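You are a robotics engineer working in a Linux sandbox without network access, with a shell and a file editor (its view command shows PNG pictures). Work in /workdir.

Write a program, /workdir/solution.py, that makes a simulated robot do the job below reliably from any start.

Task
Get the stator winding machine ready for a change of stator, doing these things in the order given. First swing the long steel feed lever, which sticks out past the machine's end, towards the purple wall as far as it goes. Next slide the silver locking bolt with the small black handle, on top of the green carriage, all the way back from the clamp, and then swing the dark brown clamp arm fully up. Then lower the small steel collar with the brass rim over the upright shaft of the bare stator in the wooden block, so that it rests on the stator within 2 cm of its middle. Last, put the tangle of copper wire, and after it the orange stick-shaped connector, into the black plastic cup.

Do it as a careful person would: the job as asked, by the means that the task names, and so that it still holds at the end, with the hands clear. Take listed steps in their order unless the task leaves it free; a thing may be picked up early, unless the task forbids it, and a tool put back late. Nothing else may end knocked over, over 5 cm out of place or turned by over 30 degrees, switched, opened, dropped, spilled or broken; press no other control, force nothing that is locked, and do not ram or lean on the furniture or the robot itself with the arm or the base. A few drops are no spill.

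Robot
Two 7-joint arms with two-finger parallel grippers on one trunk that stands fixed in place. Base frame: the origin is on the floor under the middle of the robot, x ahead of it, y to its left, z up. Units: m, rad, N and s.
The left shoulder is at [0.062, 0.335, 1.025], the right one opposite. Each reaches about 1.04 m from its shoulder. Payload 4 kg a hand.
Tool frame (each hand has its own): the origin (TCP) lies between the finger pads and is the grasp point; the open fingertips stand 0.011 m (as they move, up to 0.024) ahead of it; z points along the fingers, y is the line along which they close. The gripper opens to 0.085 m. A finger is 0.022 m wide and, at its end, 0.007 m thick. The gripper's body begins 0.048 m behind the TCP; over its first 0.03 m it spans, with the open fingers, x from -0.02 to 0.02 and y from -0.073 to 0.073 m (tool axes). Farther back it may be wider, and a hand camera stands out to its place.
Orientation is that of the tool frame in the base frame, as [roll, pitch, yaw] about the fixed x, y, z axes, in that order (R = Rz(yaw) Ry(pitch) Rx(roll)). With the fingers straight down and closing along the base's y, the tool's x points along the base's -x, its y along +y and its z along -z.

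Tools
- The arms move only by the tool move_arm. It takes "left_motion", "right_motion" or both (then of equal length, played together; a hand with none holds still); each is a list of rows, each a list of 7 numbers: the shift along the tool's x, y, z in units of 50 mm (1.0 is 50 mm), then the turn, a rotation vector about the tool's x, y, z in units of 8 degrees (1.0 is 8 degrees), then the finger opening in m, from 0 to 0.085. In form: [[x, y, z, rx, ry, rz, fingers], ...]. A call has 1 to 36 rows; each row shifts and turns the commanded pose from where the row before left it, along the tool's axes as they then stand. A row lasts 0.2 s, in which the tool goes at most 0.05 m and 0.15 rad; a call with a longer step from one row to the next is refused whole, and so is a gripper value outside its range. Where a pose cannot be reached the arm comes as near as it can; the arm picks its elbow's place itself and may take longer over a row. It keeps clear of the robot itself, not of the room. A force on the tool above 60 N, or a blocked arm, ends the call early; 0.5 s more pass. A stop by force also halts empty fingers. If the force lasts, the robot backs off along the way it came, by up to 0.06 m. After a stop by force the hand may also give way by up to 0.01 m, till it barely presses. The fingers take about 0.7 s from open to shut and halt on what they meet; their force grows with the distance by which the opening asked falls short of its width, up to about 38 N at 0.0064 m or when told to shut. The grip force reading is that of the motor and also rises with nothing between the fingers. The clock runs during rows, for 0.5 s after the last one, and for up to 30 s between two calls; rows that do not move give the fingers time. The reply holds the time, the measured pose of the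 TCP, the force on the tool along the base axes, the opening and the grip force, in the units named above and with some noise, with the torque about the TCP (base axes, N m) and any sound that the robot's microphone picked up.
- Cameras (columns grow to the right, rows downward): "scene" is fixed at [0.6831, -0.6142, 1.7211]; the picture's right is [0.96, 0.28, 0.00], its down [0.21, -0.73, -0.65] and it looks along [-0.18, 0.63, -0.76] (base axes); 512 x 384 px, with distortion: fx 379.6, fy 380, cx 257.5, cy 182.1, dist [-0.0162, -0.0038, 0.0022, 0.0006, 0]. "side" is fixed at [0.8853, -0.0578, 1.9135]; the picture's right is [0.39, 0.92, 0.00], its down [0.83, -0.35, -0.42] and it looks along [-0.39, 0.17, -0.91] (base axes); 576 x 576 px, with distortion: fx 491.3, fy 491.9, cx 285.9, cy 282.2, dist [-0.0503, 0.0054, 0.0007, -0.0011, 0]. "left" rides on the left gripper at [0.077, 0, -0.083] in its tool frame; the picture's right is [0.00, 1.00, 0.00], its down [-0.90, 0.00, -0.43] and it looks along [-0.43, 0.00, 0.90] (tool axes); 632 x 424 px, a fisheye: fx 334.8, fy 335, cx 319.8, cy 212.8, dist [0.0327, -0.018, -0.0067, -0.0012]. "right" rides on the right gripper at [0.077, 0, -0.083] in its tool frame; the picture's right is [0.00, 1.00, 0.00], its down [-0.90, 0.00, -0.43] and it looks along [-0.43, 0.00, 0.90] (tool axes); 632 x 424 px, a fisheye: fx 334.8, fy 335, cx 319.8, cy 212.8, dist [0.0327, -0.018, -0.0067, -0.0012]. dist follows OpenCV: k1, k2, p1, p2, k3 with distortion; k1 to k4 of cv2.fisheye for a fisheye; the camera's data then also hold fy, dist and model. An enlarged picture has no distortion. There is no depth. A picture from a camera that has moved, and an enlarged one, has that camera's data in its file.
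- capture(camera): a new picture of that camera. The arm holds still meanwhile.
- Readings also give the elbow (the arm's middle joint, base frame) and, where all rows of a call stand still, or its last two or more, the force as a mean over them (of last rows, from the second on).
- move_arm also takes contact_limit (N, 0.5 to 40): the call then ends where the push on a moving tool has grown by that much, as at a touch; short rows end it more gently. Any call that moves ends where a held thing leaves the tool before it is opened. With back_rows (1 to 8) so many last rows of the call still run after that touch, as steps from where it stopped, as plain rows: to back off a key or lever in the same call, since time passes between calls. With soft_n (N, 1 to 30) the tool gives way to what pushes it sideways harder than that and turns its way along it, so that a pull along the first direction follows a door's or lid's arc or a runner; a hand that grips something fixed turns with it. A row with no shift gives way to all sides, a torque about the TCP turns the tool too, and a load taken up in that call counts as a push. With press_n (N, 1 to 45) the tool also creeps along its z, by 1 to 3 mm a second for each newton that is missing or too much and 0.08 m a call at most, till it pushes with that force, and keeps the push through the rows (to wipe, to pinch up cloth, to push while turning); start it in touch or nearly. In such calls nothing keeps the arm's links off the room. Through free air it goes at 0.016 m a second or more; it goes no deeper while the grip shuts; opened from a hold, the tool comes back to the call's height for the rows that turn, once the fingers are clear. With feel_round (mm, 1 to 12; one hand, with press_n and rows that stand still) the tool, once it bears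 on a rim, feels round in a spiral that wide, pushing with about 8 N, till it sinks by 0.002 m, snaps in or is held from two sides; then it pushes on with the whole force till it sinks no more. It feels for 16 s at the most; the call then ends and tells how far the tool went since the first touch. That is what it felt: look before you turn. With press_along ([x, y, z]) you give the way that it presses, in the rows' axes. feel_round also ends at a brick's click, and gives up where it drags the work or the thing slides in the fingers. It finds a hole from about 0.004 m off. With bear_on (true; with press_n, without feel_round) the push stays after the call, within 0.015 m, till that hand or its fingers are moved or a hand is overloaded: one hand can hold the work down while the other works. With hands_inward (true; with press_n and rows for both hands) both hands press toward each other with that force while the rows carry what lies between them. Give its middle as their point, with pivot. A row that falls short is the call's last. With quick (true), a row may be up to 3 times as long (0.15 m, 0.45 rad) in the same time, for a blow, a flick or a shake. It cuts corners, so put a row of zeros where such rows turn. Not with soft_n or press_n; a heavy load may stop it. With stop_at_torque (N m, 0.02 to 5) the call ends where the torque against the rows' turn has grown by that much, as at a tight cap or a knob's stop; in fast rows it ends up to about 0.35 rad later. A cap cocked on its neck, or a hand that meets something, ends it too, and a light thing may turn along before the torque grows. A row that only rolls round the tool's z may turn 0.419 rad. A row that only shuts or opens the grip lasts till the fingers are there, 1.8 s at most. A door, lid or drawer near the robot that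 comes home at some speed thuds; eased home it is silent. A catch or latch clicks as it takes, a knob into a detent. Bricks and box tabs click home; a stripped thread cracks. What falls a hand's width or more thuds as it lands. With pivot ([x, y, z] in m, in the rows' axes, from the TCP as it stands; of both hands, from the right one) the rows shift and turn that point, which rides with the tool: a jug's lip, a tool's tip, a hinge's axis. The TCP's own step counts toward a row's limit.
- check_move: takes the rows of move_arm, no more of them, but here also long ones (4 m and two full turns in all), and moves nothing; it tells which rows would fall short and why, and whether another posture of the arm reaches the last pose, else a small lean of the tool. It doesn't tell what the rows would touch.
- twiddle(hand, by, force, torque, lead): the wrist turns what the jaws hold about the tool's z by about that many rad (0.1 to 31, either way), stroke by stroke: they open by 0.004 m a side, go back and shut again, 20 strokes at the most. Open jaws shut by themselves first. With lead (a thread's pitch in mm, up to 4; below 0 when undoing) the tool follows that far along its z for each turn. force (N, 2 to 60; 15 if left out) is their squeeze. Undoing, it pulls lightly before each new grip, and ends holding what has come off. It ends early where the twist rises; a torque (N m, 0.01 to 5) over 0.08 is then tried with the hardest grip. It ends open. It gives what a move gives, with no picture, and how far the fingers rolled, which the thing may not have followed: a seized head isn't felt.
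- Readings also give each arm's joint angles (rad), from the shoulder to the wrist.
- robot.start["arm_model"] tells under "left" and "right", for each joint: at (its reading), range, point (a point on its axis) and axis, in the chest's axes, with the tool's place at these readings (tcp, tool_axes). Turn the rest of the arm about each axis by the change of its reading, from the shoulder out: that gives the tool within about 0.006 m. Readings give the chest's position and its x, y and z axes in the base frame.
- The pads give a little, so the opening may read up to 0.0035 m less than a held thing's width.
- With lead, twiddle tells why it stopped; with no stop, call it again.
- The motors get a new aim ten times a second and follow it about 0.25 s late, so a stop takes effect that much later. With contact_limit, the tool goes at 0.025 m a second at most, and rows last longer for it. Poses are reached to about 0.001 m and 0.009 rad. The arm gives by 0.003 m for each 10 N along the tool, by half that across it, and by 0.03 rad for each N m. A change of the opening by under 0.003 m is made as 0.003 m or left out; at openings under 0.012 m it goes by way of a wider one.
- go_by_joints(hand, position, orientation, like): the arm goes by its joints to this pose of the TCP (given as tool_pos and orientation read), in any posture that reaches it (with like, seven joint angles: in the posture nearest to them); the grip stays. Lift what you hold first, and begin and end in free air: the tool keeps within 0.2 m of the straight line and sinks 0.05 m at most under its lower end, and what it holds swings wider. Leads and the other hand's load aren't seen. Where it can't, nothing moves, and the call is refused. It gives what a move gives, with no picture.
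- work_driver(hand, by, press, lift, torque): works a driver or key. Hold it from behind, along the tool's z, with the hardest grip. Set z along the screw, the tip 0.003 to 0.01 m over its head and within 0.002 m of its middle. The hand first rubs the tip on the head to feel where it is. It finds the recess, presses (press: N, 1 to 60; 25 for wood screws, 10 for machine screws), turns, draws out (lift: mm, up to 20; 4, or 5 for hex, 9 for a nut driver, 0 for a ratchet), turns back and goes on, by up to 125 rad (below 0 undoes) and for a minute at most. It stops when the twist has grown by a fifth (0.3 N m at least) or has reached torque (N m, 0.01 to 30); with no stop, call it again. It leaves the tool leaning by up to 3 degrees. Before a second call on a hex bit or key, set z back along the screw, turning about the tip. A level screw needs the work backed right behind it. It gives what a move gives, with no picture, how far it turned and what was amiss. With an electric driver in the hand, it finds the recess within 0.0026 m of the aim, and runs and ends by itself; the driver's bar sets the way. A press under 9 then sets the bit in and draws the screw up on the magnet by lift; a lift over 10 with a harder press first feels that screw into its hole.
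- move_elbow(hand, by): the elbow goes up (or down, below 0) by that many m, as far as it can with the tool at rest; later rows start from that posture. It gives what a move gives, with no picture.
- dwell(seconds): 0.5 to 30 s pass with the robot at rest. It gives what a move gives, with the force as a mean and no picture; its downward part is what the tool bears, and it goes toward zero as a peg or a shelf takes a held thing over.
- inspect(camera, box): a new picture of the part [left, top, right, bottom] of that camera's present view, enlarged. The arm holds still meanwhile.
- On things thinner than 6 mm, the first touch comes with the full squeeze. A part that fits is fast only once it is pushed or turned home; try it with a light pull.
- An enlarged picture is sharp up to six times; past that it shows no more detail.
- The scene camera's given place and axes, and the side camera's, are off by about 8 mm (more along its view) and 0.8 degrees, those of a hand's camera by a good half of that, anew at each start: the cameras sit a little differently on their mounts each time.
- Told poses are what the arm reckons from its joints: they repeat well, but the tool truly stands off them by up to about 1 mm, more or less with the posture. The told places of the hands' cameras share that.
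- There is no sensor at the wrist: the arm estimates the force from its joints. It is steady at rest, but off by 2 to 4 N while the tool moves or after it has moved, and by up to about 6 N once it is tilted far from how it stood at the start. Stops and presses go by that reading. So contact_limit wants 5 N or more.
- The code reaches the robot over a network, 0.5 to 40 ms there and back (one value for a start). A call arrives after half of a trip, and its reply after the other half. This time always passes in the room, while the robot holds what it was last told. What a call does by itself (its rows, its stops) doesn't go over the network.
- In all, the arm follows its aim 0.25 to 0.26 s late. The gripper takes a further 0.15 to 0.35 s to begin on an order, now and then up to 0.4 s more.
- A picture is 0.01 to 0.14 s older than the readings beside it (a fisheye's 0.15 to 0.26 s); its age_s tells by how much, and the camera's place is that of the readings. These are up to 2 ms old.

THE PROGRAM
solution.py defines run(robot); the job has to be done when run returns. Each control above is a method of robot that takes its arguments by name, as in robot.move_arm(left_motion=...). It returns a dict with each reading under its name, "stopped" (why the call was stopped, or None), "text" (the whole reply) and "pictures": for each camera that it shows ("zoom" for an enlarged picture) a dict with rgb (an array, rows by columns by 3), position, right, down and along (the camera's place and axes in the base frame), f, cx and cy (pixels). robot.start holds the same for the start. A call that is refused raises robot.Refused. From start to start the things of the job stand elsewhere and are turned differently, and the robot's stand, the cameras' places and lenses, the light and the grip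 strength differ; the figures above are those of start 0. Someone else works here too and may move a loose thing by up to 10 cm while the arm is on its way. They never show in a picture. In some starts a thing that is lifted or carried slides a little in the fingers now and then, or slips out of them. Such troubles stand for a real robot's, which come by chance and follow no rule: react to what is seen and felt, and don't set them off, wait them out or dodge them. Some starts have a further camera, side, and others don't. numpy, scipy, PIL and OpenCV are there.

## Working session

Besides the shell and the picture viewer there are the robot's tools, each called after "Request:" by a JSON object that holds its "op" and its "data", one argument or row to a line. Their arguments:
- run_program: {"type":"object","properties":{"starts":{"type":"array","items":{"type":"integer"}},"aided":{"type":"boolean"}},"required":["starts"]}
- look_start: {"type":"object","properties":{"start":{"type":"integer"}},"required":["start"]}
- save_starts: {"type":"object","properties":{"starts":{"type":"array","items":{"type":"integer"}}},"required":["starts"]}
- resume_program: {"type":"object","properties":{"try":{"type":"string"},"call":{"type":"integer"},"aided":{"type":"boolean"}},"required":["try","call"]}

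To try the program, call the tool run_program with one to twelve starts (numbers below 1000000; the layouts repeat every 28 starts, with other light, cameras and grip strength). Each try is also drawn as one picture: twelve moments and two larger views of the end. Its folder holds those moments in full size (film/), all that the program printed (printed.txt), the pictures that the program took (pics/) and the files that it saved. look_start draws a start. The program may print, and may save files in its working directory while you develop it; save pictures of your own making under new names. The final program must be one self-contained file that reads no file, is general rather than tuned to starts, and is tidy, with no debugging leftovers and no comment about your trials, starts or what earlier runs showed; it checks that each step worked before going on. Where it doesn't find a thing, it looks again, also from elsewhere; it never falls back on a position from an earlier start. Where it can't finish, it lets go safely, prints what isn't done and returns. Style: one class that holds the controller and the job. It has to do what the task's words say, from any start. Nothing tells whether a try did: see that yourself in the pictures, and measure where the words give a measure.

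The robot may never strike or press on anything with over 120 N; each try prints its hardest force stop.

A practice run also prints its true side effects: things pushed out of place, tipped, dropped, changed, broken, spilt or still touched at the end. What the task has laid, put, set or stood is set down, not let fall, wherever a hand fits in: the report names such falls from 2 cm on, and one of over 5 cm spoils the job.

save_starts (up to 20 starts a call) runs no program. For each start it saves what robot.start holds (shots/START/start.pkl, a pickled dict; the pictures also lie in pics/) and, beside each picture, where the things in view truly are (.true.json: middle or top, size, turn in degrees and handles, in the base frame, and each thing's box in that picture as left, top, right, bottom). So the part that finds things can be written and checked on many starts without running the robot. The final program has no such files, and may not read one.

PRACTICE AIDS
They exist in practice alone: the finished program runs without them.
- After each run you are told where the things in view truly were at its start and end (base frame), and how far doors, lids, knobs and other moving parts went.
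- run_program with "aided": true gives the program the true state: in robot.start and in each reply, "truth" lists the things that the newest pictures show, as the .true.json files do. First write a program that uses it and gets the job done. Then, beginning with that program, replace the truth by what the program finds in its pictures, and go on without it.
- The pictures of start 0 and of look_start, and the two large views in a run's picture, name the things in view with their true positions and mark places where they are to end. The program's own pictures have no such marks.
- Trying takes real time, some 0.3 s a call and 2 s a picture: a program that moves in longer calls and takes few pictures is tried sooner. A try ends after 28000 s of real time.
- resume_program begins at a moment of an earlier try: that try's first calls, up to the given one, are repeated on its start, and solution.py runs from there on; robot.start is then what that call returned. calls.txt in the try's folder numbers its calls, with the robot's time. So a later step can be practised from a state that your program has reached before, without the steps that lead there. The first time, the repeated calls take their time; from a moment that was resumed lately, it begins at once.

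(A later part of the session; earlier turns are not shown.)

View /workdir/v/a.png

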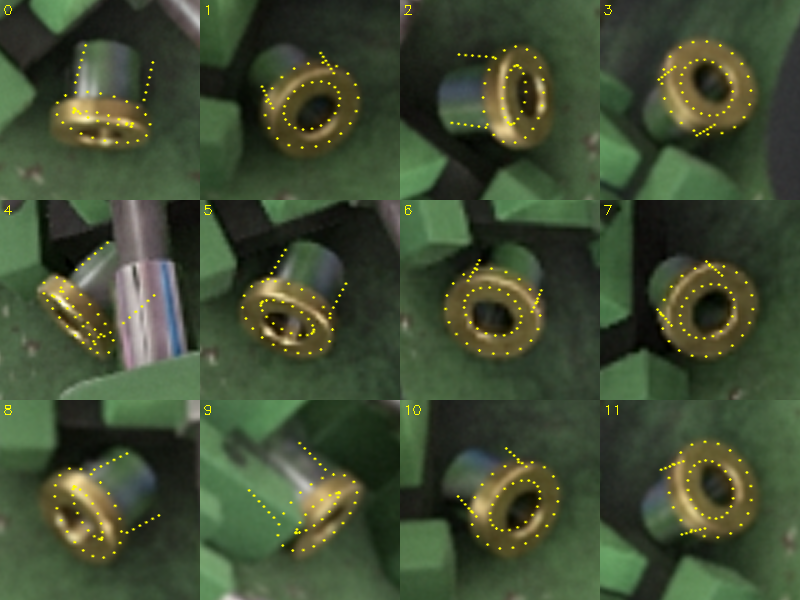

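```bash
cd /workdir && wc -l p_*.py && cat build.py res.py rs.sh ed.py
```

```text
    88 p_dev.py
   195 p_find.py
   321 p_head.py
   310 p_head_push.py
    26 p_init.py
   300 p_job.py
   174 p_job_old.py
   131 p_move.py
   106 p_move_old.py
   300 p_plan.py
   180 p_plan_old.py
   264 p_plan_push.py
   311 p_see.py
    82 p_see0.py
  2788 total
import sys,os
mode=sys.argv[1]
parts=['p_head','p_see','p_init','p_plan','p_move']+(['p_find'] if os.path.exists('p_find.py') else [])+['p_job']
src=''.join(open(p+'.py').read() for p in parts)
if mode=='final':src+='\n\ndef run(robot):\n    StatorChange(robot).run()\n'
else:src+=f'\n\nMODE = {mode!r}\n'+open('p_dev.py').read()
compile(src,'solution.py','exec')
open(sys.argv[2] if len(sys.argv)>2 else 'solution.py','w').write(src)
# res.py try[,try..] 'python statements using job'  -> solution.py that resumes with the machine state of that try
import sys,os,pickle,re,base64,numpy as np
os.system('python3 build.py dev')
D={}
for r in sys.argv[1].split(','):
    m=pickle.load(open(f'runs/{r}/meta.pkl','rb'));L=open(f'runs/{r}/log.txt').read()
    th={}
    for n in('stator','cup'):
        x=re.search(rf'\* find {n} True <\w?\[([^\]]*)\] h(-?\d+)',L);th[n]=([float(a) for a in x[1].split()],np.radians(float(x[2])))
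    D[r]=dict(machine={k:np.asarray(x).tolist() for k,x in m['machine'].items()},mount={h:x.tolist() for h,x in m['mount'].items()},things={n:(p,float(h)) for n,(p,h) in th.items()},start={k:m['start'][k] for k in('arm_model','chest position')},
      poses=re.findall(r'\] t\d+ ([lr]) n\d+ (\[[^\]]*\])',L)[100:])
open('solution.py','a').write(f'''

RESUME = {D!r}
def run(robot):
    S = robot.start
    R = min(RESUME.values(), key=lambda d: sum(min(np.abs(np.array(eval(p)) - S[hand + '_tool_pos']).sum() for h, p in d['poses'] if h == hand[0]) for hand in HANDS))
    spy = Spy(robot); spy.start = dict(S, **R['start'])
    job = Dev(spy)
    job.machine = SimpleNamespace(**{{k: np.array(x) for k, x in R['machine'].items()}})
    job.mount = {{h: np.array(x) for h, x in R['mount'].items()}}
    job.things = {{n: SimpleNamespace(kind=n, place=np.array(p), heading=h) for n, (p, h) in R['things'].items()}}
    job.grip = {{h: S[h + '_opening'] for h in HANDS}}
    t = time.process_time(); builtins.print('origin', job.machine.origin)
    try:
        {sys.argv[2]}
    except Exception:
        print(traceback.format_exc())
    for hand in HANDS: job.rest(hand)
    log('cpu', time.process_time() - t)
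    job.dump()
''')
#!/bin/bash
python3 res.py $1 "job.lost_at['connector'] = job.to_base([-0.08, 0.06, 0.0065]); job.put_in_cup('connector')"; sed -i "s/for _ in range(14):/for _ in range(${2:-7}):/" solution.py
def sub(f,a,b):
    s=open(f).read();assert s.count(a)==1,(f,a,s.count(a));open(f,'w').write(s.replace(a,b))
def cut(f,a,z,b):
    """replace from a up to (not including) z"""
    s=open(f).read();assert s.count(a)==1,(f,a,s.count(a));i=s.index(a);j=s.index(z,i+1) if z else len(s);open(f,'w').write(s[:i]+b+s[j:])
```

```bash
cd /workdir && cat p_head.py
```

```text
"""Make the stator winding machine ready for a change of stator.

The hand cameras calibrate themselves from a few overlapping pictures, a model of the
machine is fitted to those pictures, and every move is planned against that model.

Machine frame: the origin lies on the machine's bed under the feed lever's pivot, u runs
along the push rod towards the carriage, v away from the purple wall, and w up.
A hand's pose is six numbers: the TCP (base frame), the lean of the fingers from straight
down (a heading times an angle), and the heading of the side that carries the camera.
"""
import functools
import itertools
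from types import SimpleNamespace

import cv2
import numpy as np
from scipy import ndimage, special
from scipy.spatial.transform import Rotation

HANDS = ("left", "right")
UP = np.array([0.0, 0.0, 1.0])
FINGERS_DOWN = np.diag([1.0, -1.0, -1.0])
CAMERA_PLACE = np.array([0.077, 0.0, -0.083])
CLEAR_SIGHT = np.array([-0.28, 0.0, 0.96])
MOUNT_SPREAD = np.repeat([0.004, 0.008], 3)
FULL_OPEN = 0.085
ROW_SHIFT, ROW_TURN, MOST_ROWS = 0.05, np.radians(8), 36
ROOMY, RUN_UP = 0.007, 0.005
POSE_WEIGHTS = np.array([1, 1, 1, 0.3, 0.3, 0.3])
ELBOW_UP = [0.0, 0.25, 0.0, 1.1, 0.0, 1.6, 0.0]
ELBOW_OUT = [-1.1, 1.3, -1.55, 1.7, -0.55, 0.2, 0.5]

# The machine's dimensions, in the machine frame.
BED_HEIGHT = 0.85
BED = ((-0.11, 0.45), (-0.213, 0.281))
LEVER_HEIGHT, LEVER_GRIP, LEVER_LENGTH, LEVER_WIDTH = 0.082, 0.26, 0.30, 0.022
LEVER_IN, LEVER_OUT = np.radians([152.0, 208.0])
LEVER_PLATE = np.array([(-0.0723, 0.021), (0.0058, -0.0243), (0.0485, 0.066), (0.031, 0.079), (-0.0615, 0.047)])
BOLT_PEG, BOLT_TRAVEL, BOLT_GUIDE_TOP = np.array([0.2335, 0.1075, 0.21]), 0.055, 0.197
CLAMP_HINGE, CLAMP_RADIUS = np.array([0.291, 0.146, 0.168]), 0.0485
CLAMP_DOWN, CLAMP_UP, CLAMP_CATCH = np.radians([8.3, 123.3, 24.0])
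PEG_WIDTH = 0.012
FIXED_BLOCKS = (
    ((-0.098, 0.165), (-0.105, 0.024), (0.0, 0.068)),  # lever pedestal
    ((-0.048, -0.019), (0.053, 0.097), (0.04, 0.07)),  # yoke
    ((0.085, 0.133), (0.05, 0.10), (0.0, 0.082)),  # push rod guide
    ((0.21, 0.45), (0.005, 0.145), (0.0, 0.024)),  # rails
    ((0.225, 0.35), (0.03, 0.116), (0.0, 0.165)),  # carriage
    ((0.238, 0.262), (0.097, 0.118), (0.0, BOLT_GUIDE_TOP)),  # bolt post
    ((0.295, 0.33), (0.11, 0.162), (0.0, 0.135)),  # bracket
    ((0.207, 0.385), (0.169, 0.191), (0.0, 0.007)),  # spanner
    ((0.275, 0.38), (0.2, 0.268), (0.0, 0.007)),  # rod rest
    ((0.281, 0.36), (0.21, 0.241), (0.0, 0.04)),
    ((0.312, 0.332), (0.24, 0.263), (0.0, 0.018)),
    ((0.39, 0.5), (0.22, 0.25), (0.0, 0.06)),  # foot of the guard
    ((0.45, 1.2), (-0.12, 0.15), (0.0, 0.29)),  # wire guides and flyer
    ((0.48, 1.2), (-0.15, 0.32), (-0.3, 0.48)),  # guard and controls
    ((0.55, 1.2), (0.62, 1.2), (-0.85, 0.2)),  # cabinet
    ((0.03, 0.33), (-0.21, -0.115), (0.0, 0.28)),  # varnish bottles
    ((0.07, 0.15), (-0.1, -0.02), (0.0, 0.11)),  # bearings
    ((0.295, 0.335), (-0.08, -0.04), (0.0, 0.14)),  # oil bottle
    ((-1.0, 1.5), (-0.5, -0.27), (-0.85, 1.5)),  # wall
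)
FIXED_RODS = (
    ((-0.02, 0.075, 0.055), (0.24, 0.075, 0.055), 0.01),  # push rod
    ((0.246, 0.226, 0.033), (0.372, 0.226, 0.033), 0.005),  # rod on its rest
    ((0.41, 0.235, 0.03), (0.46, 0.14, 0.25), 0.012),  # wire guide
)

# The loose things.
THINGS = ("stator", "cup", "collar", "connector", "wire")
STAND_SIZE = np.array([0.16, 0.12, 0.10])
STATOR_RADIUS, STATOR_FACE, HUB_TOP, SHAFT_TOP, SHAFT_RADIUS = 0.076, 0.118, 0.129, 0.204, 0.0075
COLLAR_HEIGHT, COLLAR_RADIUS, RIM_RADIUS, RIM_HEIGHT = 0.030, 0.0125, 0.017, 0.006
COLLAR_PLAY = 0.00035
CUP_HEIGHT, CUP_RADIUS, CUP_FOOT_RADIUS, CUP_FLOOR = 0.04, 0.046, 0.038, 0.004
WIRE_SIZE = np.array([0.032, 0.022, 0.011])
CONNECTOR_RADIUS = 0.0065
IN_CUP = (0.005, 0.011, 0.017, 0.024)
OFF_THE_BED = IN_CUP + (0.068, 0.087, STAND_SIZE[2], STATOR_FACE + 0.003)
FALLEN_TILT = np.radians(100.6)

# The small things: as three balls in a row about the middle that the cameras find; their width and length;
# the number of sides from which they are gripped; the hand's best tilt; and the bounds of a grip that lifts
# them and of a pinch that only slides them: the turn from such a side, the tilt, how high the pads end
# over the support, and how far ahead of the middle.
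BODIES = {
    "collar": SimpleNamespace(balls=(-0.001, 0, 0.002), radius=0.016, width=0.025, length=None, sides=2, tilt=0.62,
                              grip=[(-1.6, 1.6), (0.0, 1.4), (0.008, 0.018), (-0.004, 0.002)],
                              pinch=[(-1.6, 1.6), (-0.6, 1.4), (0.008, 0.024), (-0.007, 0.007)]),
    "fallen collar": SimpleNamespace(balls=(-0.004, 0, 0.003), radius=0.015, width=0.034, length=0.02, sides=1, tilt=-0.4,
                                     grip=[(-0.1, 0.1), (-0.8, 0.0), (0.002, 0.006), (0.007, 0.011)],
                                     pinch=[(-0.3, 0.3), (-0.8, 1.4), (0.002, 0.012), (-0.014, 0.008)]),
    "wire": SimpleNamespace(balls=(-0.009, 0, 0.009), radius=0.007, width=0.022, length=0.032, sides=4, tilt=0.15,
                            grip=[(-0.4, 0.4), (-0.4, 1.4), (0.0015, 0.004), (-0.004, 0.004)],
                            pinch=[(-0.8, 0.8), (-0.3, 1.2), (0.0105, 0.0105), (-0.002, 0.002)]),
    "connector": SimpleNamespace(balls=(-0.033, -0.005, 0.022), radius=0.0065, width=0.013, length=0.022, sides=2, tilt=0.2,
                                 grip=[(-0.25, 0.25), (-0.4, 1.45), (0.0015, 0.004), (-0.024, 0.024)],
                                 pinch=[(-0.8, 0.8), (-0.4, 1.45), (0.0015, 0.004), (-0.03, 0.02)]),
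}
PLAY_BOUNDS, RETREAT_BOUNDS = (0.006, 0.011), [(-1, 1)] * 3

# Colours as log(red / green), log(green / blue) and log brightness: the middle and the spread.
MACHINE_GREEN = np.array([-0.28, 0.39, 4.75])
PAINTS = {
    "green": ((-0.3, 0.32, 4.8), (0.24, 0.35, 3.0)),
    "brass": ((0.15, 0.45, 4.7), (0.13, 0.17, 1.3)),
    "orange": ((0.53, 0.46, 5.2), (0.16, 0.2, 1.2)),
    "copper": ((0.35, 0.26, 5.1), (0.18, 0.18, 0.8)),
    "brown": ((0.32, 0.19, 4.4), (0.16, 0.16, 1.1)),
    "black": ((0.02, 0.0, 3.4), (0.13, 0.14, 0.85)),
    "white": ((0.03, 0.0, 5.3), (0.13, 0.14, 0.7)),
    "steel": ((0.02, -0.01, 4.5), (0.14, 0.14, 2.2)),
}


def unit(vector):
    return vector / (np.linalg.norm(vector, axis=-1, keepdims=True) + 1e-12)


def wrap(angle):
    return (angle + np.pi) % (2 * np.pi) - np.pi


def level(heading):
    """Level unit vectors with these headings."""
    return np.stack([np.cos(heading), np.sin(heading), np.zeros_like(heading)], -1)


def bearing(vector):
    return np.arctan2(vector[..., 1], vector[..., 0])


def turn(rotvec):
    """Rotation matrices of rotation vectors, for any leading shape."""
    rotvec = np.asarray(rotvec, float)
    return Rotation.from_rotvec(rotvec.reshape(-1, 3)).as_matrix().reshape(rotvec.shape + (3,))


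def grid(*axes):
    """All combinations of the values given for each column."""
    return np.array(list(itertools.product(*axes)), float)


def axes_of(pose):
    """The tool axes (as columns) of poses."""
    swing = np.stack([pose[..., 4], -pose[..., 3], np.zeros(pose.shape[:-1])], -1)
    return turn(swing) @ turn(pose[..., 5:6] * UP) @ FINGERS_DOWN


def pose_of(place, axes):
    """Poses from TCP places and tool axes."""
    along = axes[..., 2]
    lean = unit(along[..., :2]) * np.arccos(np.clip(-along[..., 2:], -1, 1))
    pose = np.zeros(np.broadcast_shapes(np.shape(place)[:-1], along.shape[:-1]) + (6,))
    pose[..., :3], pose[..., 3:5] = place, lean
    rest = FINGERS_DOWN @ np.swapaxes(axes_of(pose), -1, -2) @ axes
    pose[..., 5] = bearing(rest[..., 0])
    return pose


def leaning(heading, tilt, spin=0.0):
    """Tool axes with the fingers tilted towards a heading; without spin the camera is on top."""
    heading, tilt, spin = np.broadcast_arrays(heading, tilt, spin)
    return (turn(heading[..., None] * UP) @ turn(tilt[..., None] * [0, -1, 0])
            @ FINGERS_DOWN @ turn(spin[..., None] * UP))


def shifted(pose, shift):
    return pose + np.concatenate([shift, np.zeros_like(shift)], -1)


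def between(poses, step=0.015, angle=0.1):
    """A path through poses, filled in with short steps."""
    path = [poses[0]]
    for start, end in zip(poses, poses[1:]):
        change = end - start
        count = max(np.linalg.norm(change[:3]) / step, np.linalg.norm(change[3:]) / angle)
        path.extend(np.linspace(start, end, int(count) + 2)[1:])


def finger_tip(opening):
    """How far the fingertips stand ahead of the TCP at an opening."""
    return -0.033 + np.sqrt(0.0575 ** 2 - (opening / 2 - 0.0055) ** 2)


def hand_balls(opening, fineness=1):
    """The hand as balls in the tool frame: x, y, z and radius. The fingertips come first."""
    half, tip = opening / 2, finger_tip(opening)
    crank = np.arccos((half - 0.0055) / 0.0575) - 0.99
    knuckle = np.array([half + 0.0257, tip - 0.051])
    links = (((half + 0.0037, tip - 0.0037), (half + 0.0037, tip - 0.02), 3, (-0.0073, 0.0073), 0.0042),
             ((half + 0.006, tip - 0.025), (half + 0.0074, tip - 0.036), 2, (-0.007, 0.007), 0.006),
             ((half + 0.014, tip - 0.046), knuckle, 2, (-0.007, 0.007), 0.0075),
             ((0.0306 + 0.0317 * np.cos(crank), -0.0835 + 0.0317 * np.sin(crank)), knuckle, 4, (-0.007, 0.007), 0.0075),
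             ((half + 0.0077, tip - 0.0445), (0.0132, -0.0775), 6, (-0.013, 0, 0.013), 0.007))
    balls = [(x, side * y, z, radius) for start, end, count, across, radius in links
             for y, z in np.linspace(start, end, count * fineness) for side in (-1, 1) for x in across]
    balls += [(0, y, -0.08, 0.021) for y in (-0.025, 0, 0.025)]
    balls += [(0, 0, z, 0.043) for z in (-0.11, -0.135)]
    balls += [(0, 0, z, 0.05) for z in np.arange(-0.17, -0.33, -0.035)]
    balls += [(0.083, 0, -0.096, 0.024), (0.055, 0, -0.11, 0.02)]
    balls += [(0.058, y, -0.157, 0.025) for y in (-0.028, 0, 0.028)]
    return np.array(balls)


HAND_BALLS = np.array([hand_balls(millimetres / 1000) for millimetres in range(90)])


def pad_stance(axes, width, floor, top):
    """Where the TCP stands, from a point on a support, if the pads come down to a floor over the
    support and what lies of them under a thing's top is centred on the point."""
    pad = grid(np.linspace(-0.011, 0.011, 12), (0,), finger_tip(width) - np.linspace(0, 0.037, 19)) @ np.swapaxes(axes, 1, 2)
    rise = floor - pad[..., 2].min(1)
    touching = (pad[..., 2] + rise[:, None] < top)[..., None]
    return rise[:, None] * UP - (pad * touching).sum(1) / touching.sum(1) * [1, 1, 0]


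def pushing_stance(axes, opening, course):
    """Where the TCP stands, from the point of a support at which the fingertips push a low thing
    along a course; and how widely their touch spreads."""
    x, side, thickness, back = grid(np.linspace(-0.011, 0.011, 5), (-1, 1), (0, 0.007), np.linspace(0, 0.024, 7)).T
    opening = opening[:, None]
    tips = np.stack(np.broadcast_arrays(x, side * (opening / 2 + thickness), finger_tip(opening) - back), -1)
    tips = tips @ np.swapaxes(axes, 1, 2)
    floor = tips[..., 2].min(1, keepdims=True) - 0.0015
    lead = tips @ course - 5 * want(floor + 0.0075, tips[..., 2])
    shares = special.softmax(lead / 0.001, axis=1)[..., None]
    touch = (tips[..., :2] * shares).sum(1)
    return -np.hstack([touch, floor]), np.sqrt(((tips[..., :2] - touch[:, None]) ** 2 * shares).sum((1, 2)))


def retreating(heading, tilt, *bends):
    """The shifts along ways out of grips, and the cost of their being odd. They go back along the fingers
    in two legs, but for three bends from -1 to 1: up in the first leg, and up and aside in the second."""
    bends = np.array(bends) * np.abs(bends)
    rises = np.clip(np.pi / 2 - tilt + 1.3 * bends[:2], 0.05, 1.9)
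    legs = np.sin(rises)[..., None] * UP - np.cos(rises)[..., None] * level(np.array([heading, heading + bends[2]]))
    shifts = np.array([[0, 15, 30, 30, 30], [0, 0, 0, 25, 55]]).T @ np.swapaxes(legs, 0, 1) / 1000
    return shifts, 0.001 * (np.abs(rises - np.pi / 2 + 0.3 * tilt).sum(0) + np.abs(bends[2]))


def want(value, enough):
    """By how much values fall short."""
    return np.maximum(enough - value, 0)


def cramp(gap):
    """The cost of small gaps."""
    return want(gap, ROOMY) + 2 * want(gap, 0.002)


def evolve(cost, bounds):
    """The numbers within bounds that cost least. Many climbers start, and the worse ones drop out;
    cost is told for each try what it has to beat."""
    dice, (low, high), brood = np.random.default_rng(0), np.transpose(bounds), 48 * min(len(bounds), 8)
    best = dice.uniform(low, high, (5 * brood, len(bounds)))
    costs = cost(best, 0.1)
    for count, spread in zip(np.repeat([24, 12, 6, 3, 1], 3), np.geomspace(0.15, 0.01, 15)):
        keep = np.argsort(costs)[:count]
        steps = dice.standard_normal((count, brood // count, len(bounds)))
        steps *= dice.random(steps.shape) < 0.5
        steps[:, 0] = 0
        tries = np.clip(best[keep, None] + spread * (high - low) * steps, low, high)
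        costs = cost(np.vstack(tries), np.repeat(costs[keep] + 1e-9, brood // count)).reshape(count, -1)
        best, costs = tries[np.arange(count), costs.argmin(1)], costs.min(1)
    return best[0]


def cheapest(plans):
    return min(filter(None, plans), key=lambda plan: plan.cost, default=None)


def repeats(poses, others):
    """How many of some other poses each pose comes close to."""
    return sum(np.linalg.norm((poses - other) * POSE_WEIGHTS, axis=1) < 0.05 for other in others)


def seen_from(points, place, heading):
    """Many points in a level frame, stored so that distances from them are quick to reckon."""
    return (turn(-heading * UP).astype(np.float32) @ (points - np.float32(place)).T).T


def solid_distance(*outs):
    """Distance from a solid, of points that lie out of it by so much in each of its dimensions."""
    return np.sqrt(sum(np.maximum(out, 0) ** 2 for out in outs)) + np.minimum(functools.reduce(np.maximum, outs), 0)


def beyond(values, low, high):
    return np.maximum(float(low) - values, values - float(high))


def block_distance(points, bounds):
    return solid_distance(*(beyond(points[..., axis], *limits) for axis, limits in enumerate(bounds)))


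def plate_distance(points, corners, heights):
    """Distance from a level plate whose corners run anticlockwise."""
    outward = unit(np.roll(corners, -1, 0) - corners) @ [[0, -1], [1, 0]]
    outs = (x * points[..., 0] + y * points[..., 1] - edge
            for x, y, edge in np.column_stack([outward, (corners * outward).sum(1)]).tolist())
    return solid_distance(functools.reduce(np.maximum, outs), beyond(points[..., 2], *heights))


def rod_distance(points, start, end, radius):
    offsets, span = points - np.asarray(start, points.dtype), np.subtract(end, start, dtype=points.dtype)
    share = np.clip(offsets @ span / (span @ span), 0, 1)
    return np.sqrt(sum((offsets[..., axis] - share * span[axis]) ** 2 for axis in range(3))) - radius


def drum_distance(points, foot, height, radii, wall=None):
    """Distance from an upright drum with radii at its foot and its top, or from its wall."""
    x, y, rise = np.moveaxis(points - np.asarray(foot, points.dtype), -1, 0)
    out = np.sqrt(x * x + y * y) - radii[0] - (radii[1] - radii[0]) * np.clip(rise / float(height), 0, 1)
    return solid_distance(np.abs(out) - wall / 2 if wall else out, beyond(rise, 0, height))


def clamp_peg(angle):
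    """The grip on the clamp's peg (machine frame) at angles of the clamp."""
    return CLAMP_HINGE + CLAMP_RADIUS * np.stack([np.cos(angle), np.zeros_like(angle), np.sin(angle)], -1)
```

```bash
cd /workdir && cat p_job.py
```

```text
    # ----- The machine's handles -----

    def operate(self, name, work):
        """Work a moving part of the machine until it is seen at its far stop."""
        part = PARTS[name]
        for attempt in range(6):
            self.get_ready(part.hand)
            work(attempt)
            self.look_at_part(name)
            if getattr(self.machine, name) > part.stop - part.slack:
                setattr(self.machine, name, part.stop)
                return
        raise RuntimeError(f"the {name} doesn't go to its stop")

    def straddle(self, hand, name, pose, back, width):
        """Put the fingers round a handle, coming from some way back; tells whether they feel it."""
        if not self.travel(hand, shifted(pose, back), (name,)):
            return False
        self.fingers(hand, width + 0.024)
        return self.move(hand, [pose], contact_limit=12) and abs(self.fingers(hand, 0) - width) < 0.004

    def leave(self, hand, opening, back):
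        """Open the fingers and draw the hand back."""
        self.fingers(hand, opening)
        self.aim[hand] = self.measured(hand)
        self.move(hand, [shifted(self.aim[hand], back)])

    def push_handle(self, hand, name, way, back, width, limit):
        """Push a handle, which lies loosely between the fingers, along a way to its stop."""
        if self.straddle(hand, name, way[0], back, width):
            self.fingers(hand, width + 0.005)
            self.move(hand, way[1:], pushing=True, contact_limit=limit)
            setattr(self.machine, name, PARTS[name].stop)
        self.leave(hand, width + 0.028, back)

    def swing_lever(self, attempt):
        angles = np.linspace(self.machine.lever, LEVER_OUT + 0.05, 16)
        way = pose_of(self.to_base(LEVER_GRIP * level(angles) + (LEVER_HEIGHT + 0.008) * UP),
                      self.machine.axes @ leaning(angles - np.pi, 0.0))
        self.push_handle("right", "lever", way, 0.07 * UP, LEVER_WIDTH, min(20 + 6 * attempt, 38))

    def slide_bolt(self, attempt):
        views = self.look_at_part("bolt")
        self.fit_machine(views, bed_shape() + lever_shape(self.machine.lever) + bolt_shape(self.machine.bolt)
                         + clamp_shape(self.machine.clamp), 0)
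        axes = self.machine.axes @ leaning(-np.pi / 2, 0.96)
        slides = np.array([self.machine.bolt, BOLT_TRAVEL + 0.012])
        way = pose_of(self.to_base(BOLT_PEG + [0, 0.011, 0.013] - slides[:, None] * [1, 0, 0]), axes)
        self.push_handle("left", "bolt", way, -0.055 * axes[:, 2], 0.01, min(20 + 6 * attempt, 38))

    def raise_clamp(self, attempt):
        """Swing the clamp up by its peg. Its catch can be too stiff for the stretched arm: then a short flick frees it."""
        caught = self.machine.clamp < CLAMP_DOWN + 0.15
        angles = np.linspace(CLAMP_DOWN if caught else self.machine.clamp, CLAMP_UP + 0.18, 24)
        rolls = np.maximum(angles - CLAMP_CATCH, CLAMP_DOWN) - np.pi / 2
        axes = self.machine.axes @ turn(rolls[:, None] * [0, -1, 0]) @ leaning(-np.pi / 2, np.pi / 2)
        bulge = 1 + np.interp(angles - CLAMP_DOWN, (0, CLAMP_CATCH, 2 * CLAMP_CATCH), (0, 0.06, 0))
        way = pose_of(self.to_base(CLAMP_HINGE + bulge[:, None] * (clamp_peg(angles) - CLAMP_HINGE)), axes)
        aloof, back = self.to_base([0.22, 0.33, 0.33]), 0.06 * self.machine.axes[:, 1]
        self.travel("left", pose_of(aloof, self.machine.axes @ leaning(-np.pi / 2, 0.96)))
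        self.change_posture("left", pose_of(aloof, axes[0]), ELBOW_OUT)
        if caught and attempt:
            if self.straddle("left", "clamp", way[0], back, PEG_WIDTH):
                self.fingers("left", 0.036)
                low, high = (pose_of(way[0, :3] + self.machine.axes @ [-0.15 * rise, 0, rise],
                                     self.machine.axes @ turn([0, -CLAMP_DOWN, 0])
                                     @ leaning(-np.pi / 2, np.pi / 2 + 1.5 * rise, -np.pi / 2))
                             for rise in (-0.01, min(0.05 + 0.01 * attempt, 0.08)))
                self.move("left", [low])
                self.move("left", [high], step=0.12, quick=True)
            self.leave("left", 0.04, back)
        else:
            self.push_handle("left", "clamp", way, back, PEG_WIDTH, 38)
        self.move("left", [pose_of(aloof, axes_of(self.aim["left"]))])
        self.change_posture("left", self.rest_pose("left"), ELBOW_UP)

    # ----- The loose things -----

    def watch(self, name, plan):
        """Look from a plan's way whether the thing is still in place, and set the way right by a little."""
        planned, view = self.things[name].place, self.snap(plan.hand)
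        if (plan.act == "push" or self.grip[plan.hand] < 0.015 or unit(view.place - planned)[2] < 0.55
                or not self.in_sight(view.place[None], self.body_of(name)[:, :3]).all()):
            return True
        if not self.confirm(view, name):
            return False
        change = self.things[name].place - planned
        way = shifted(plan.way, change)
        if (np.linalg.norm(change) > 0.005
                or self.clearance(way, plan.opening, (name,)).min() < min(plan.gap, 0.002) - 0.002):
            return False
        plan.way = way
        return True

    def grasp(self, name, plan):
        """Shut the fingers on a thing; if they don't feel it they open again."""
        width = self.fingers(plan.hand, 0)
        if 0.6 * BODIES[self.things[name].kind].width < width < plan.opening - 0.003:
            self.held = self.hold_on(name, plan.hand, self.measured(plan.hand), width)
            self.held.way = plan.way
        else:
            self.fingers(plan.hand, plan.opening)

    def slide(self, plan):
        """Pinch a thing or bear on it, draw it over the bed and let go."""
        hand = plan.hand
        if not plan.opening:
            self.move(hand, [shifted(self.aim[hand], -0.006 * UP)], contact_limit=6)
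        start = self.aim[hand]
        if not plan.opening or self.fingers(hand, 0) > 0.002:
            self.move(hand, [shifted(start, plan.pull)], step=0.004, contact_limit=15)
        self.fingers(hand, plan.opening)
        plan.way = shifted(plan.way, (self.aim[hand] - start)[:3])

    def take(self, name):
        """Try once to take a thing, or to move it to where it can be taken; tells whether it is in the hand."""
        plan = self.plan_take(name)
        if not plan:
            self.forget(name)
            return False
        hand = plan.hand
        self.get_ready(hand)
        self.fingers(hand, max(plan.opening + 0.004, 0.028))
        self.shunned.append(plan.way[-5])
        if not (self.travel(hand, plan.way[-1], (name,)) and self.watch(name, plan)):
            return False
        self.fingers(hand, plan.opening)
        if self.move(hand, plan.way[-2:-4:-1], contact_limit=10) and self.watch(name, plan):
            self.move(hand, plan.way[-4::-1], contact_limit=10)
            arrived = np.linalg.norm(self.aim[hand][:3] - plan.way[0, :3]) < 0.6 * KINDS[self.things[name].kind].middle
            if arrived and plan.act == "lift":
                self.grasp(name, plan)
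            elif arrived and plan.act == "slide":
                self.slide(plan)
            self.forget(name)
            self.lost_at[name] = self.lost_at[name] + arrived * plan.pull
        self.back_out(hand, plan.way)
        return bool(self.held) and self.holding()

    def holding(self):
        """Whether the thing is still in the hand; if it isn't, the hand opens and the thing counts as lost there."""
        hand = self.held.hand
        self.state = self.robot.dwell(seconds=0.5)
        if self.state[f"{hand}_opening"] > 0.5 * self.held.width:
            return True
        self.lost_at[self.held.name], self.held = self.measured(hand)[:3], None
        self.fingers(hand, 0.05)
        return False

    def let_go(self, opening, way):
        """Open the hand that holds a thing, note the thing as lying there, and go along a way."""
        held, pose = self.held, self.measured(self.held.hand)
        self.fingers(held.hand, opening)
        self.held = None
        self.things[held.name] = SimpleNamespace(kind=held.kind, place=pose[:3] + axes_of(pose) @ held.centre, heading=pose[5])
        self.move(held.hand, way)

    def put_back(self):
        """Set the held thing down where it was taken or, if there is no way there, right under the hand."""
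        held, way = self.held, self.held.way
        if not self.travel(held.hand, way[-1]):
            pose = self.aim[held.hand]
            way = shifted(pose, np.outer([way[0, 2] - pose[2], 0], UP))
        self.move(held.hand, way[-2::-1], contact_limit=8)
        self.let_go(held.width + 0.011, way[1:])
        self.forget(held.name)

    def sight_shaft(self, poses):
        """From two poses by the shaft, measure the shaft's top and the collar in the hand.
        Returns the pose that sets the collar on the shaft's top, or None if that isn't seen."""
        held, expected = self.held, self.things["stator"].place + SHAFT_TOP * UP
        views = [self.snap(held.hand) for pose in poses if self.travel(held.hand, pose)]
        if len(views) < 2:
            return None
        top, quality = self.fit_rings(views, shaft_shape(), expected, [0.001] * 3)
        if quality < 0.35:
            self.forget("stator")
            return None
        seeming = (top[2] - expected[2]) * UP
        offsets = [self.fit_rings([view], held_collar_shape(), view.tool[:3] + axes_of(view.tool) @ held.centre + seeming,
                                  [0.001, 0.001, 0])[0] - view.tool[:3] for view in views]
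        return np.append(top + COLLAR_HEIGHT / 2 * UP - np.mean(offsets, 0), views[0].tool[3:])

    def thread_collar(self, onto):
        """Tap the collar on the shaft's top, at the likeliest places first, until it passes over it."""
        hand, hover = self.held.hand, 0.006
        spots = grid(*[np.arange(-0.004, 0.0041, 0.0002)] * 2, (0,))
        fits = np.linalg.norm(spots[:, None] - spots, axis=-1) < COLLAR_PLAY
        chance = (1 + ((spots - 0.0004 * level(onto[5])) ** 2).sum(1) / 0.0008 ** 2) ** -2
        for _ in range(40):
            aim = shifted(onto, spots[np.argmax(fits @ chance)])
            self.move(hand, [shifted(aim, hover * UP)] * 2)
            self.move(hand, [shifted(aim, -0.016 * UP)], step=0.003, contact_limit=7)
            miss = self.measured(hand)[:3] - onto[:3]
            if self.state[f"{hand}_opening"] < 0.5 * self.held.width or miss[2] < -0.011:
                return self.holding()
            chance[np.linalg.norm((spots - miss)[:, :2], axis=1) < COLLAR_PLAY] *= 0.25
            hover = miss[2] + 0.005
            self.move(hand, [shifted(self.aim[hand], 0.005 * UP)])
        return False

    def seat_collar(self):
        """Try once to bring the held collar down the shaft; tells whether it was left resting there."""
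        hand, depth = self.held.hand, SHAFT_TOP - HUB_TOP
        plan = self.plan_seat(self.held)
        onto = self.sight_shaft(plan.way[-2:]) if plan else None
        if not self.holding() or onto is None:
            return False
        self.move(hand, [shifted(onto, 0.02 * UP)])
        if self.thread_collar(onto):
            for limit in (8, 14, 20):
                self.move(hand, [shifted(self.aim[hand], (onto[2] - depth - 0.008 - self.aim[hand][2]) * UP)],
                          contact_limit=limit)
                if self.aim[hand][2] < onto[2] - depth + 0.012:
                    self.let_go(0.045, [shifted(self.aim[hand], (depth + 0.02) * UP)])
                    return True
        self.move(hand, [shifted(self.aim[hand], (onto[2] + 0.02 - self.aim[hand][2]) * UP)], step=0.015)
        return False

    def collar_is_on(self):
        """Whether the collar is seen round the foot of the shaft."""
        seat = self.things["stator"].place + (HUB_TOP + COLLAR_HEIGHT / 2) * UP
        for hand in HANDS:
            views = self.look(hand, seat + 0.01 * UP, 2, (0.2, 0.24))
            if self.fit_rings(views, collar_shape("brown"), seat, [0.001, 0.001, 0])[1] > 0.15:
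                return True
        return False

    def fit_collar(self):
        self.shunned = []
        for _ in range(14):
            self.whereabouts("stator")
            self.whereabouts("collar")
            if not self.take("collar"):
                continue
            self.seat_collar()
            if self.held:
                self.put_back()
            elif self.collar_is_on():
                return
            self.things.pop("collar", None)
        raise RuntimeError("the collar doesn't go onto the shaft")

    def lay_in_cup(self):
        """Try once to lay the held thing in the cup, and look where it then is."""
        hand, name = self.held.hand, self.held.name
        for _ in range(4):
            if "cup" not in self.things and not self.find([self.snap(hand)], "cup", (0.0,)):
                break
            cup = self.things["cup"].place
            plan = self.plan_drop(self.held)
            arrived = plan and self.travel(hand, plan.way[-1])
            if not self.holding():
                return
            if arrived and self.confirm(self.snap(hand), "cup") and np.linalg.norm(self.things["cup"].place - cup) < 0.003:
                way = shifted(plan.way, self.things["cup"].place - cup)
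                self.move(hand, way[-2::-1], contact_limit=8)
                if not self.holding():
                    self.move(hand, way[1:])
                    return
                if self.aim[hand][2] < way[0, 2] + 0.015:
                    self.let_go(plan.opening, way[1:])
                    self.forget(name)
                    self.find(self.look(hand, cup + 0.015 * UP, 2, (0.2, 0.24)), name, IN_CUP)
                    return
                self.move(hand, way[-1:])
        self.put_back()

    def put_in_cup(self, name):
        self.shunned = []
        for _ in range(14):
            self.whereabouts("cup")
            if self.in_cup(self.whereabouts(name).place):
                return
            if self.take(name):
                self.lay_in_cup()
        raise RuntimeError(f"the {name} doesn't get into the cup")

    # ----- The job -----

    def run(self):
        steps = [("find the machine", self.survey),
                 ("swing the feed lever", lambda: self.operate("lever", self.swing_lever)),
                 ("slide the locking bolt back", lambda: self.operate("bolt", self.slide_bolt)),
                 ("swing the clamp arm up", lambda: self.operate("clamp", self.raise_clamp)),
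                 ("find the loose things", lambda: self.take_stock(THINGS)),
                 ("lower the collar onto the stator", self.fit_collar),
                 ("put the wire in the cup", lambda: self.put_in_cup("wire")),
                 ("put the connector in the cup", lambda: self.put_in_cup("connector"))]
        try:
            while steps:
                steps[0][1]()
                del steps[0]
        except (RuntimeError, self.robot.Refused) as trouble:
            print(f"Stopped: {trouble}. Not done: {'; '.join(words for words, _ in steps)}.")
            if self.held:
                self.put_back()
        for hand in HANDS:
            self.rest(hand)
```

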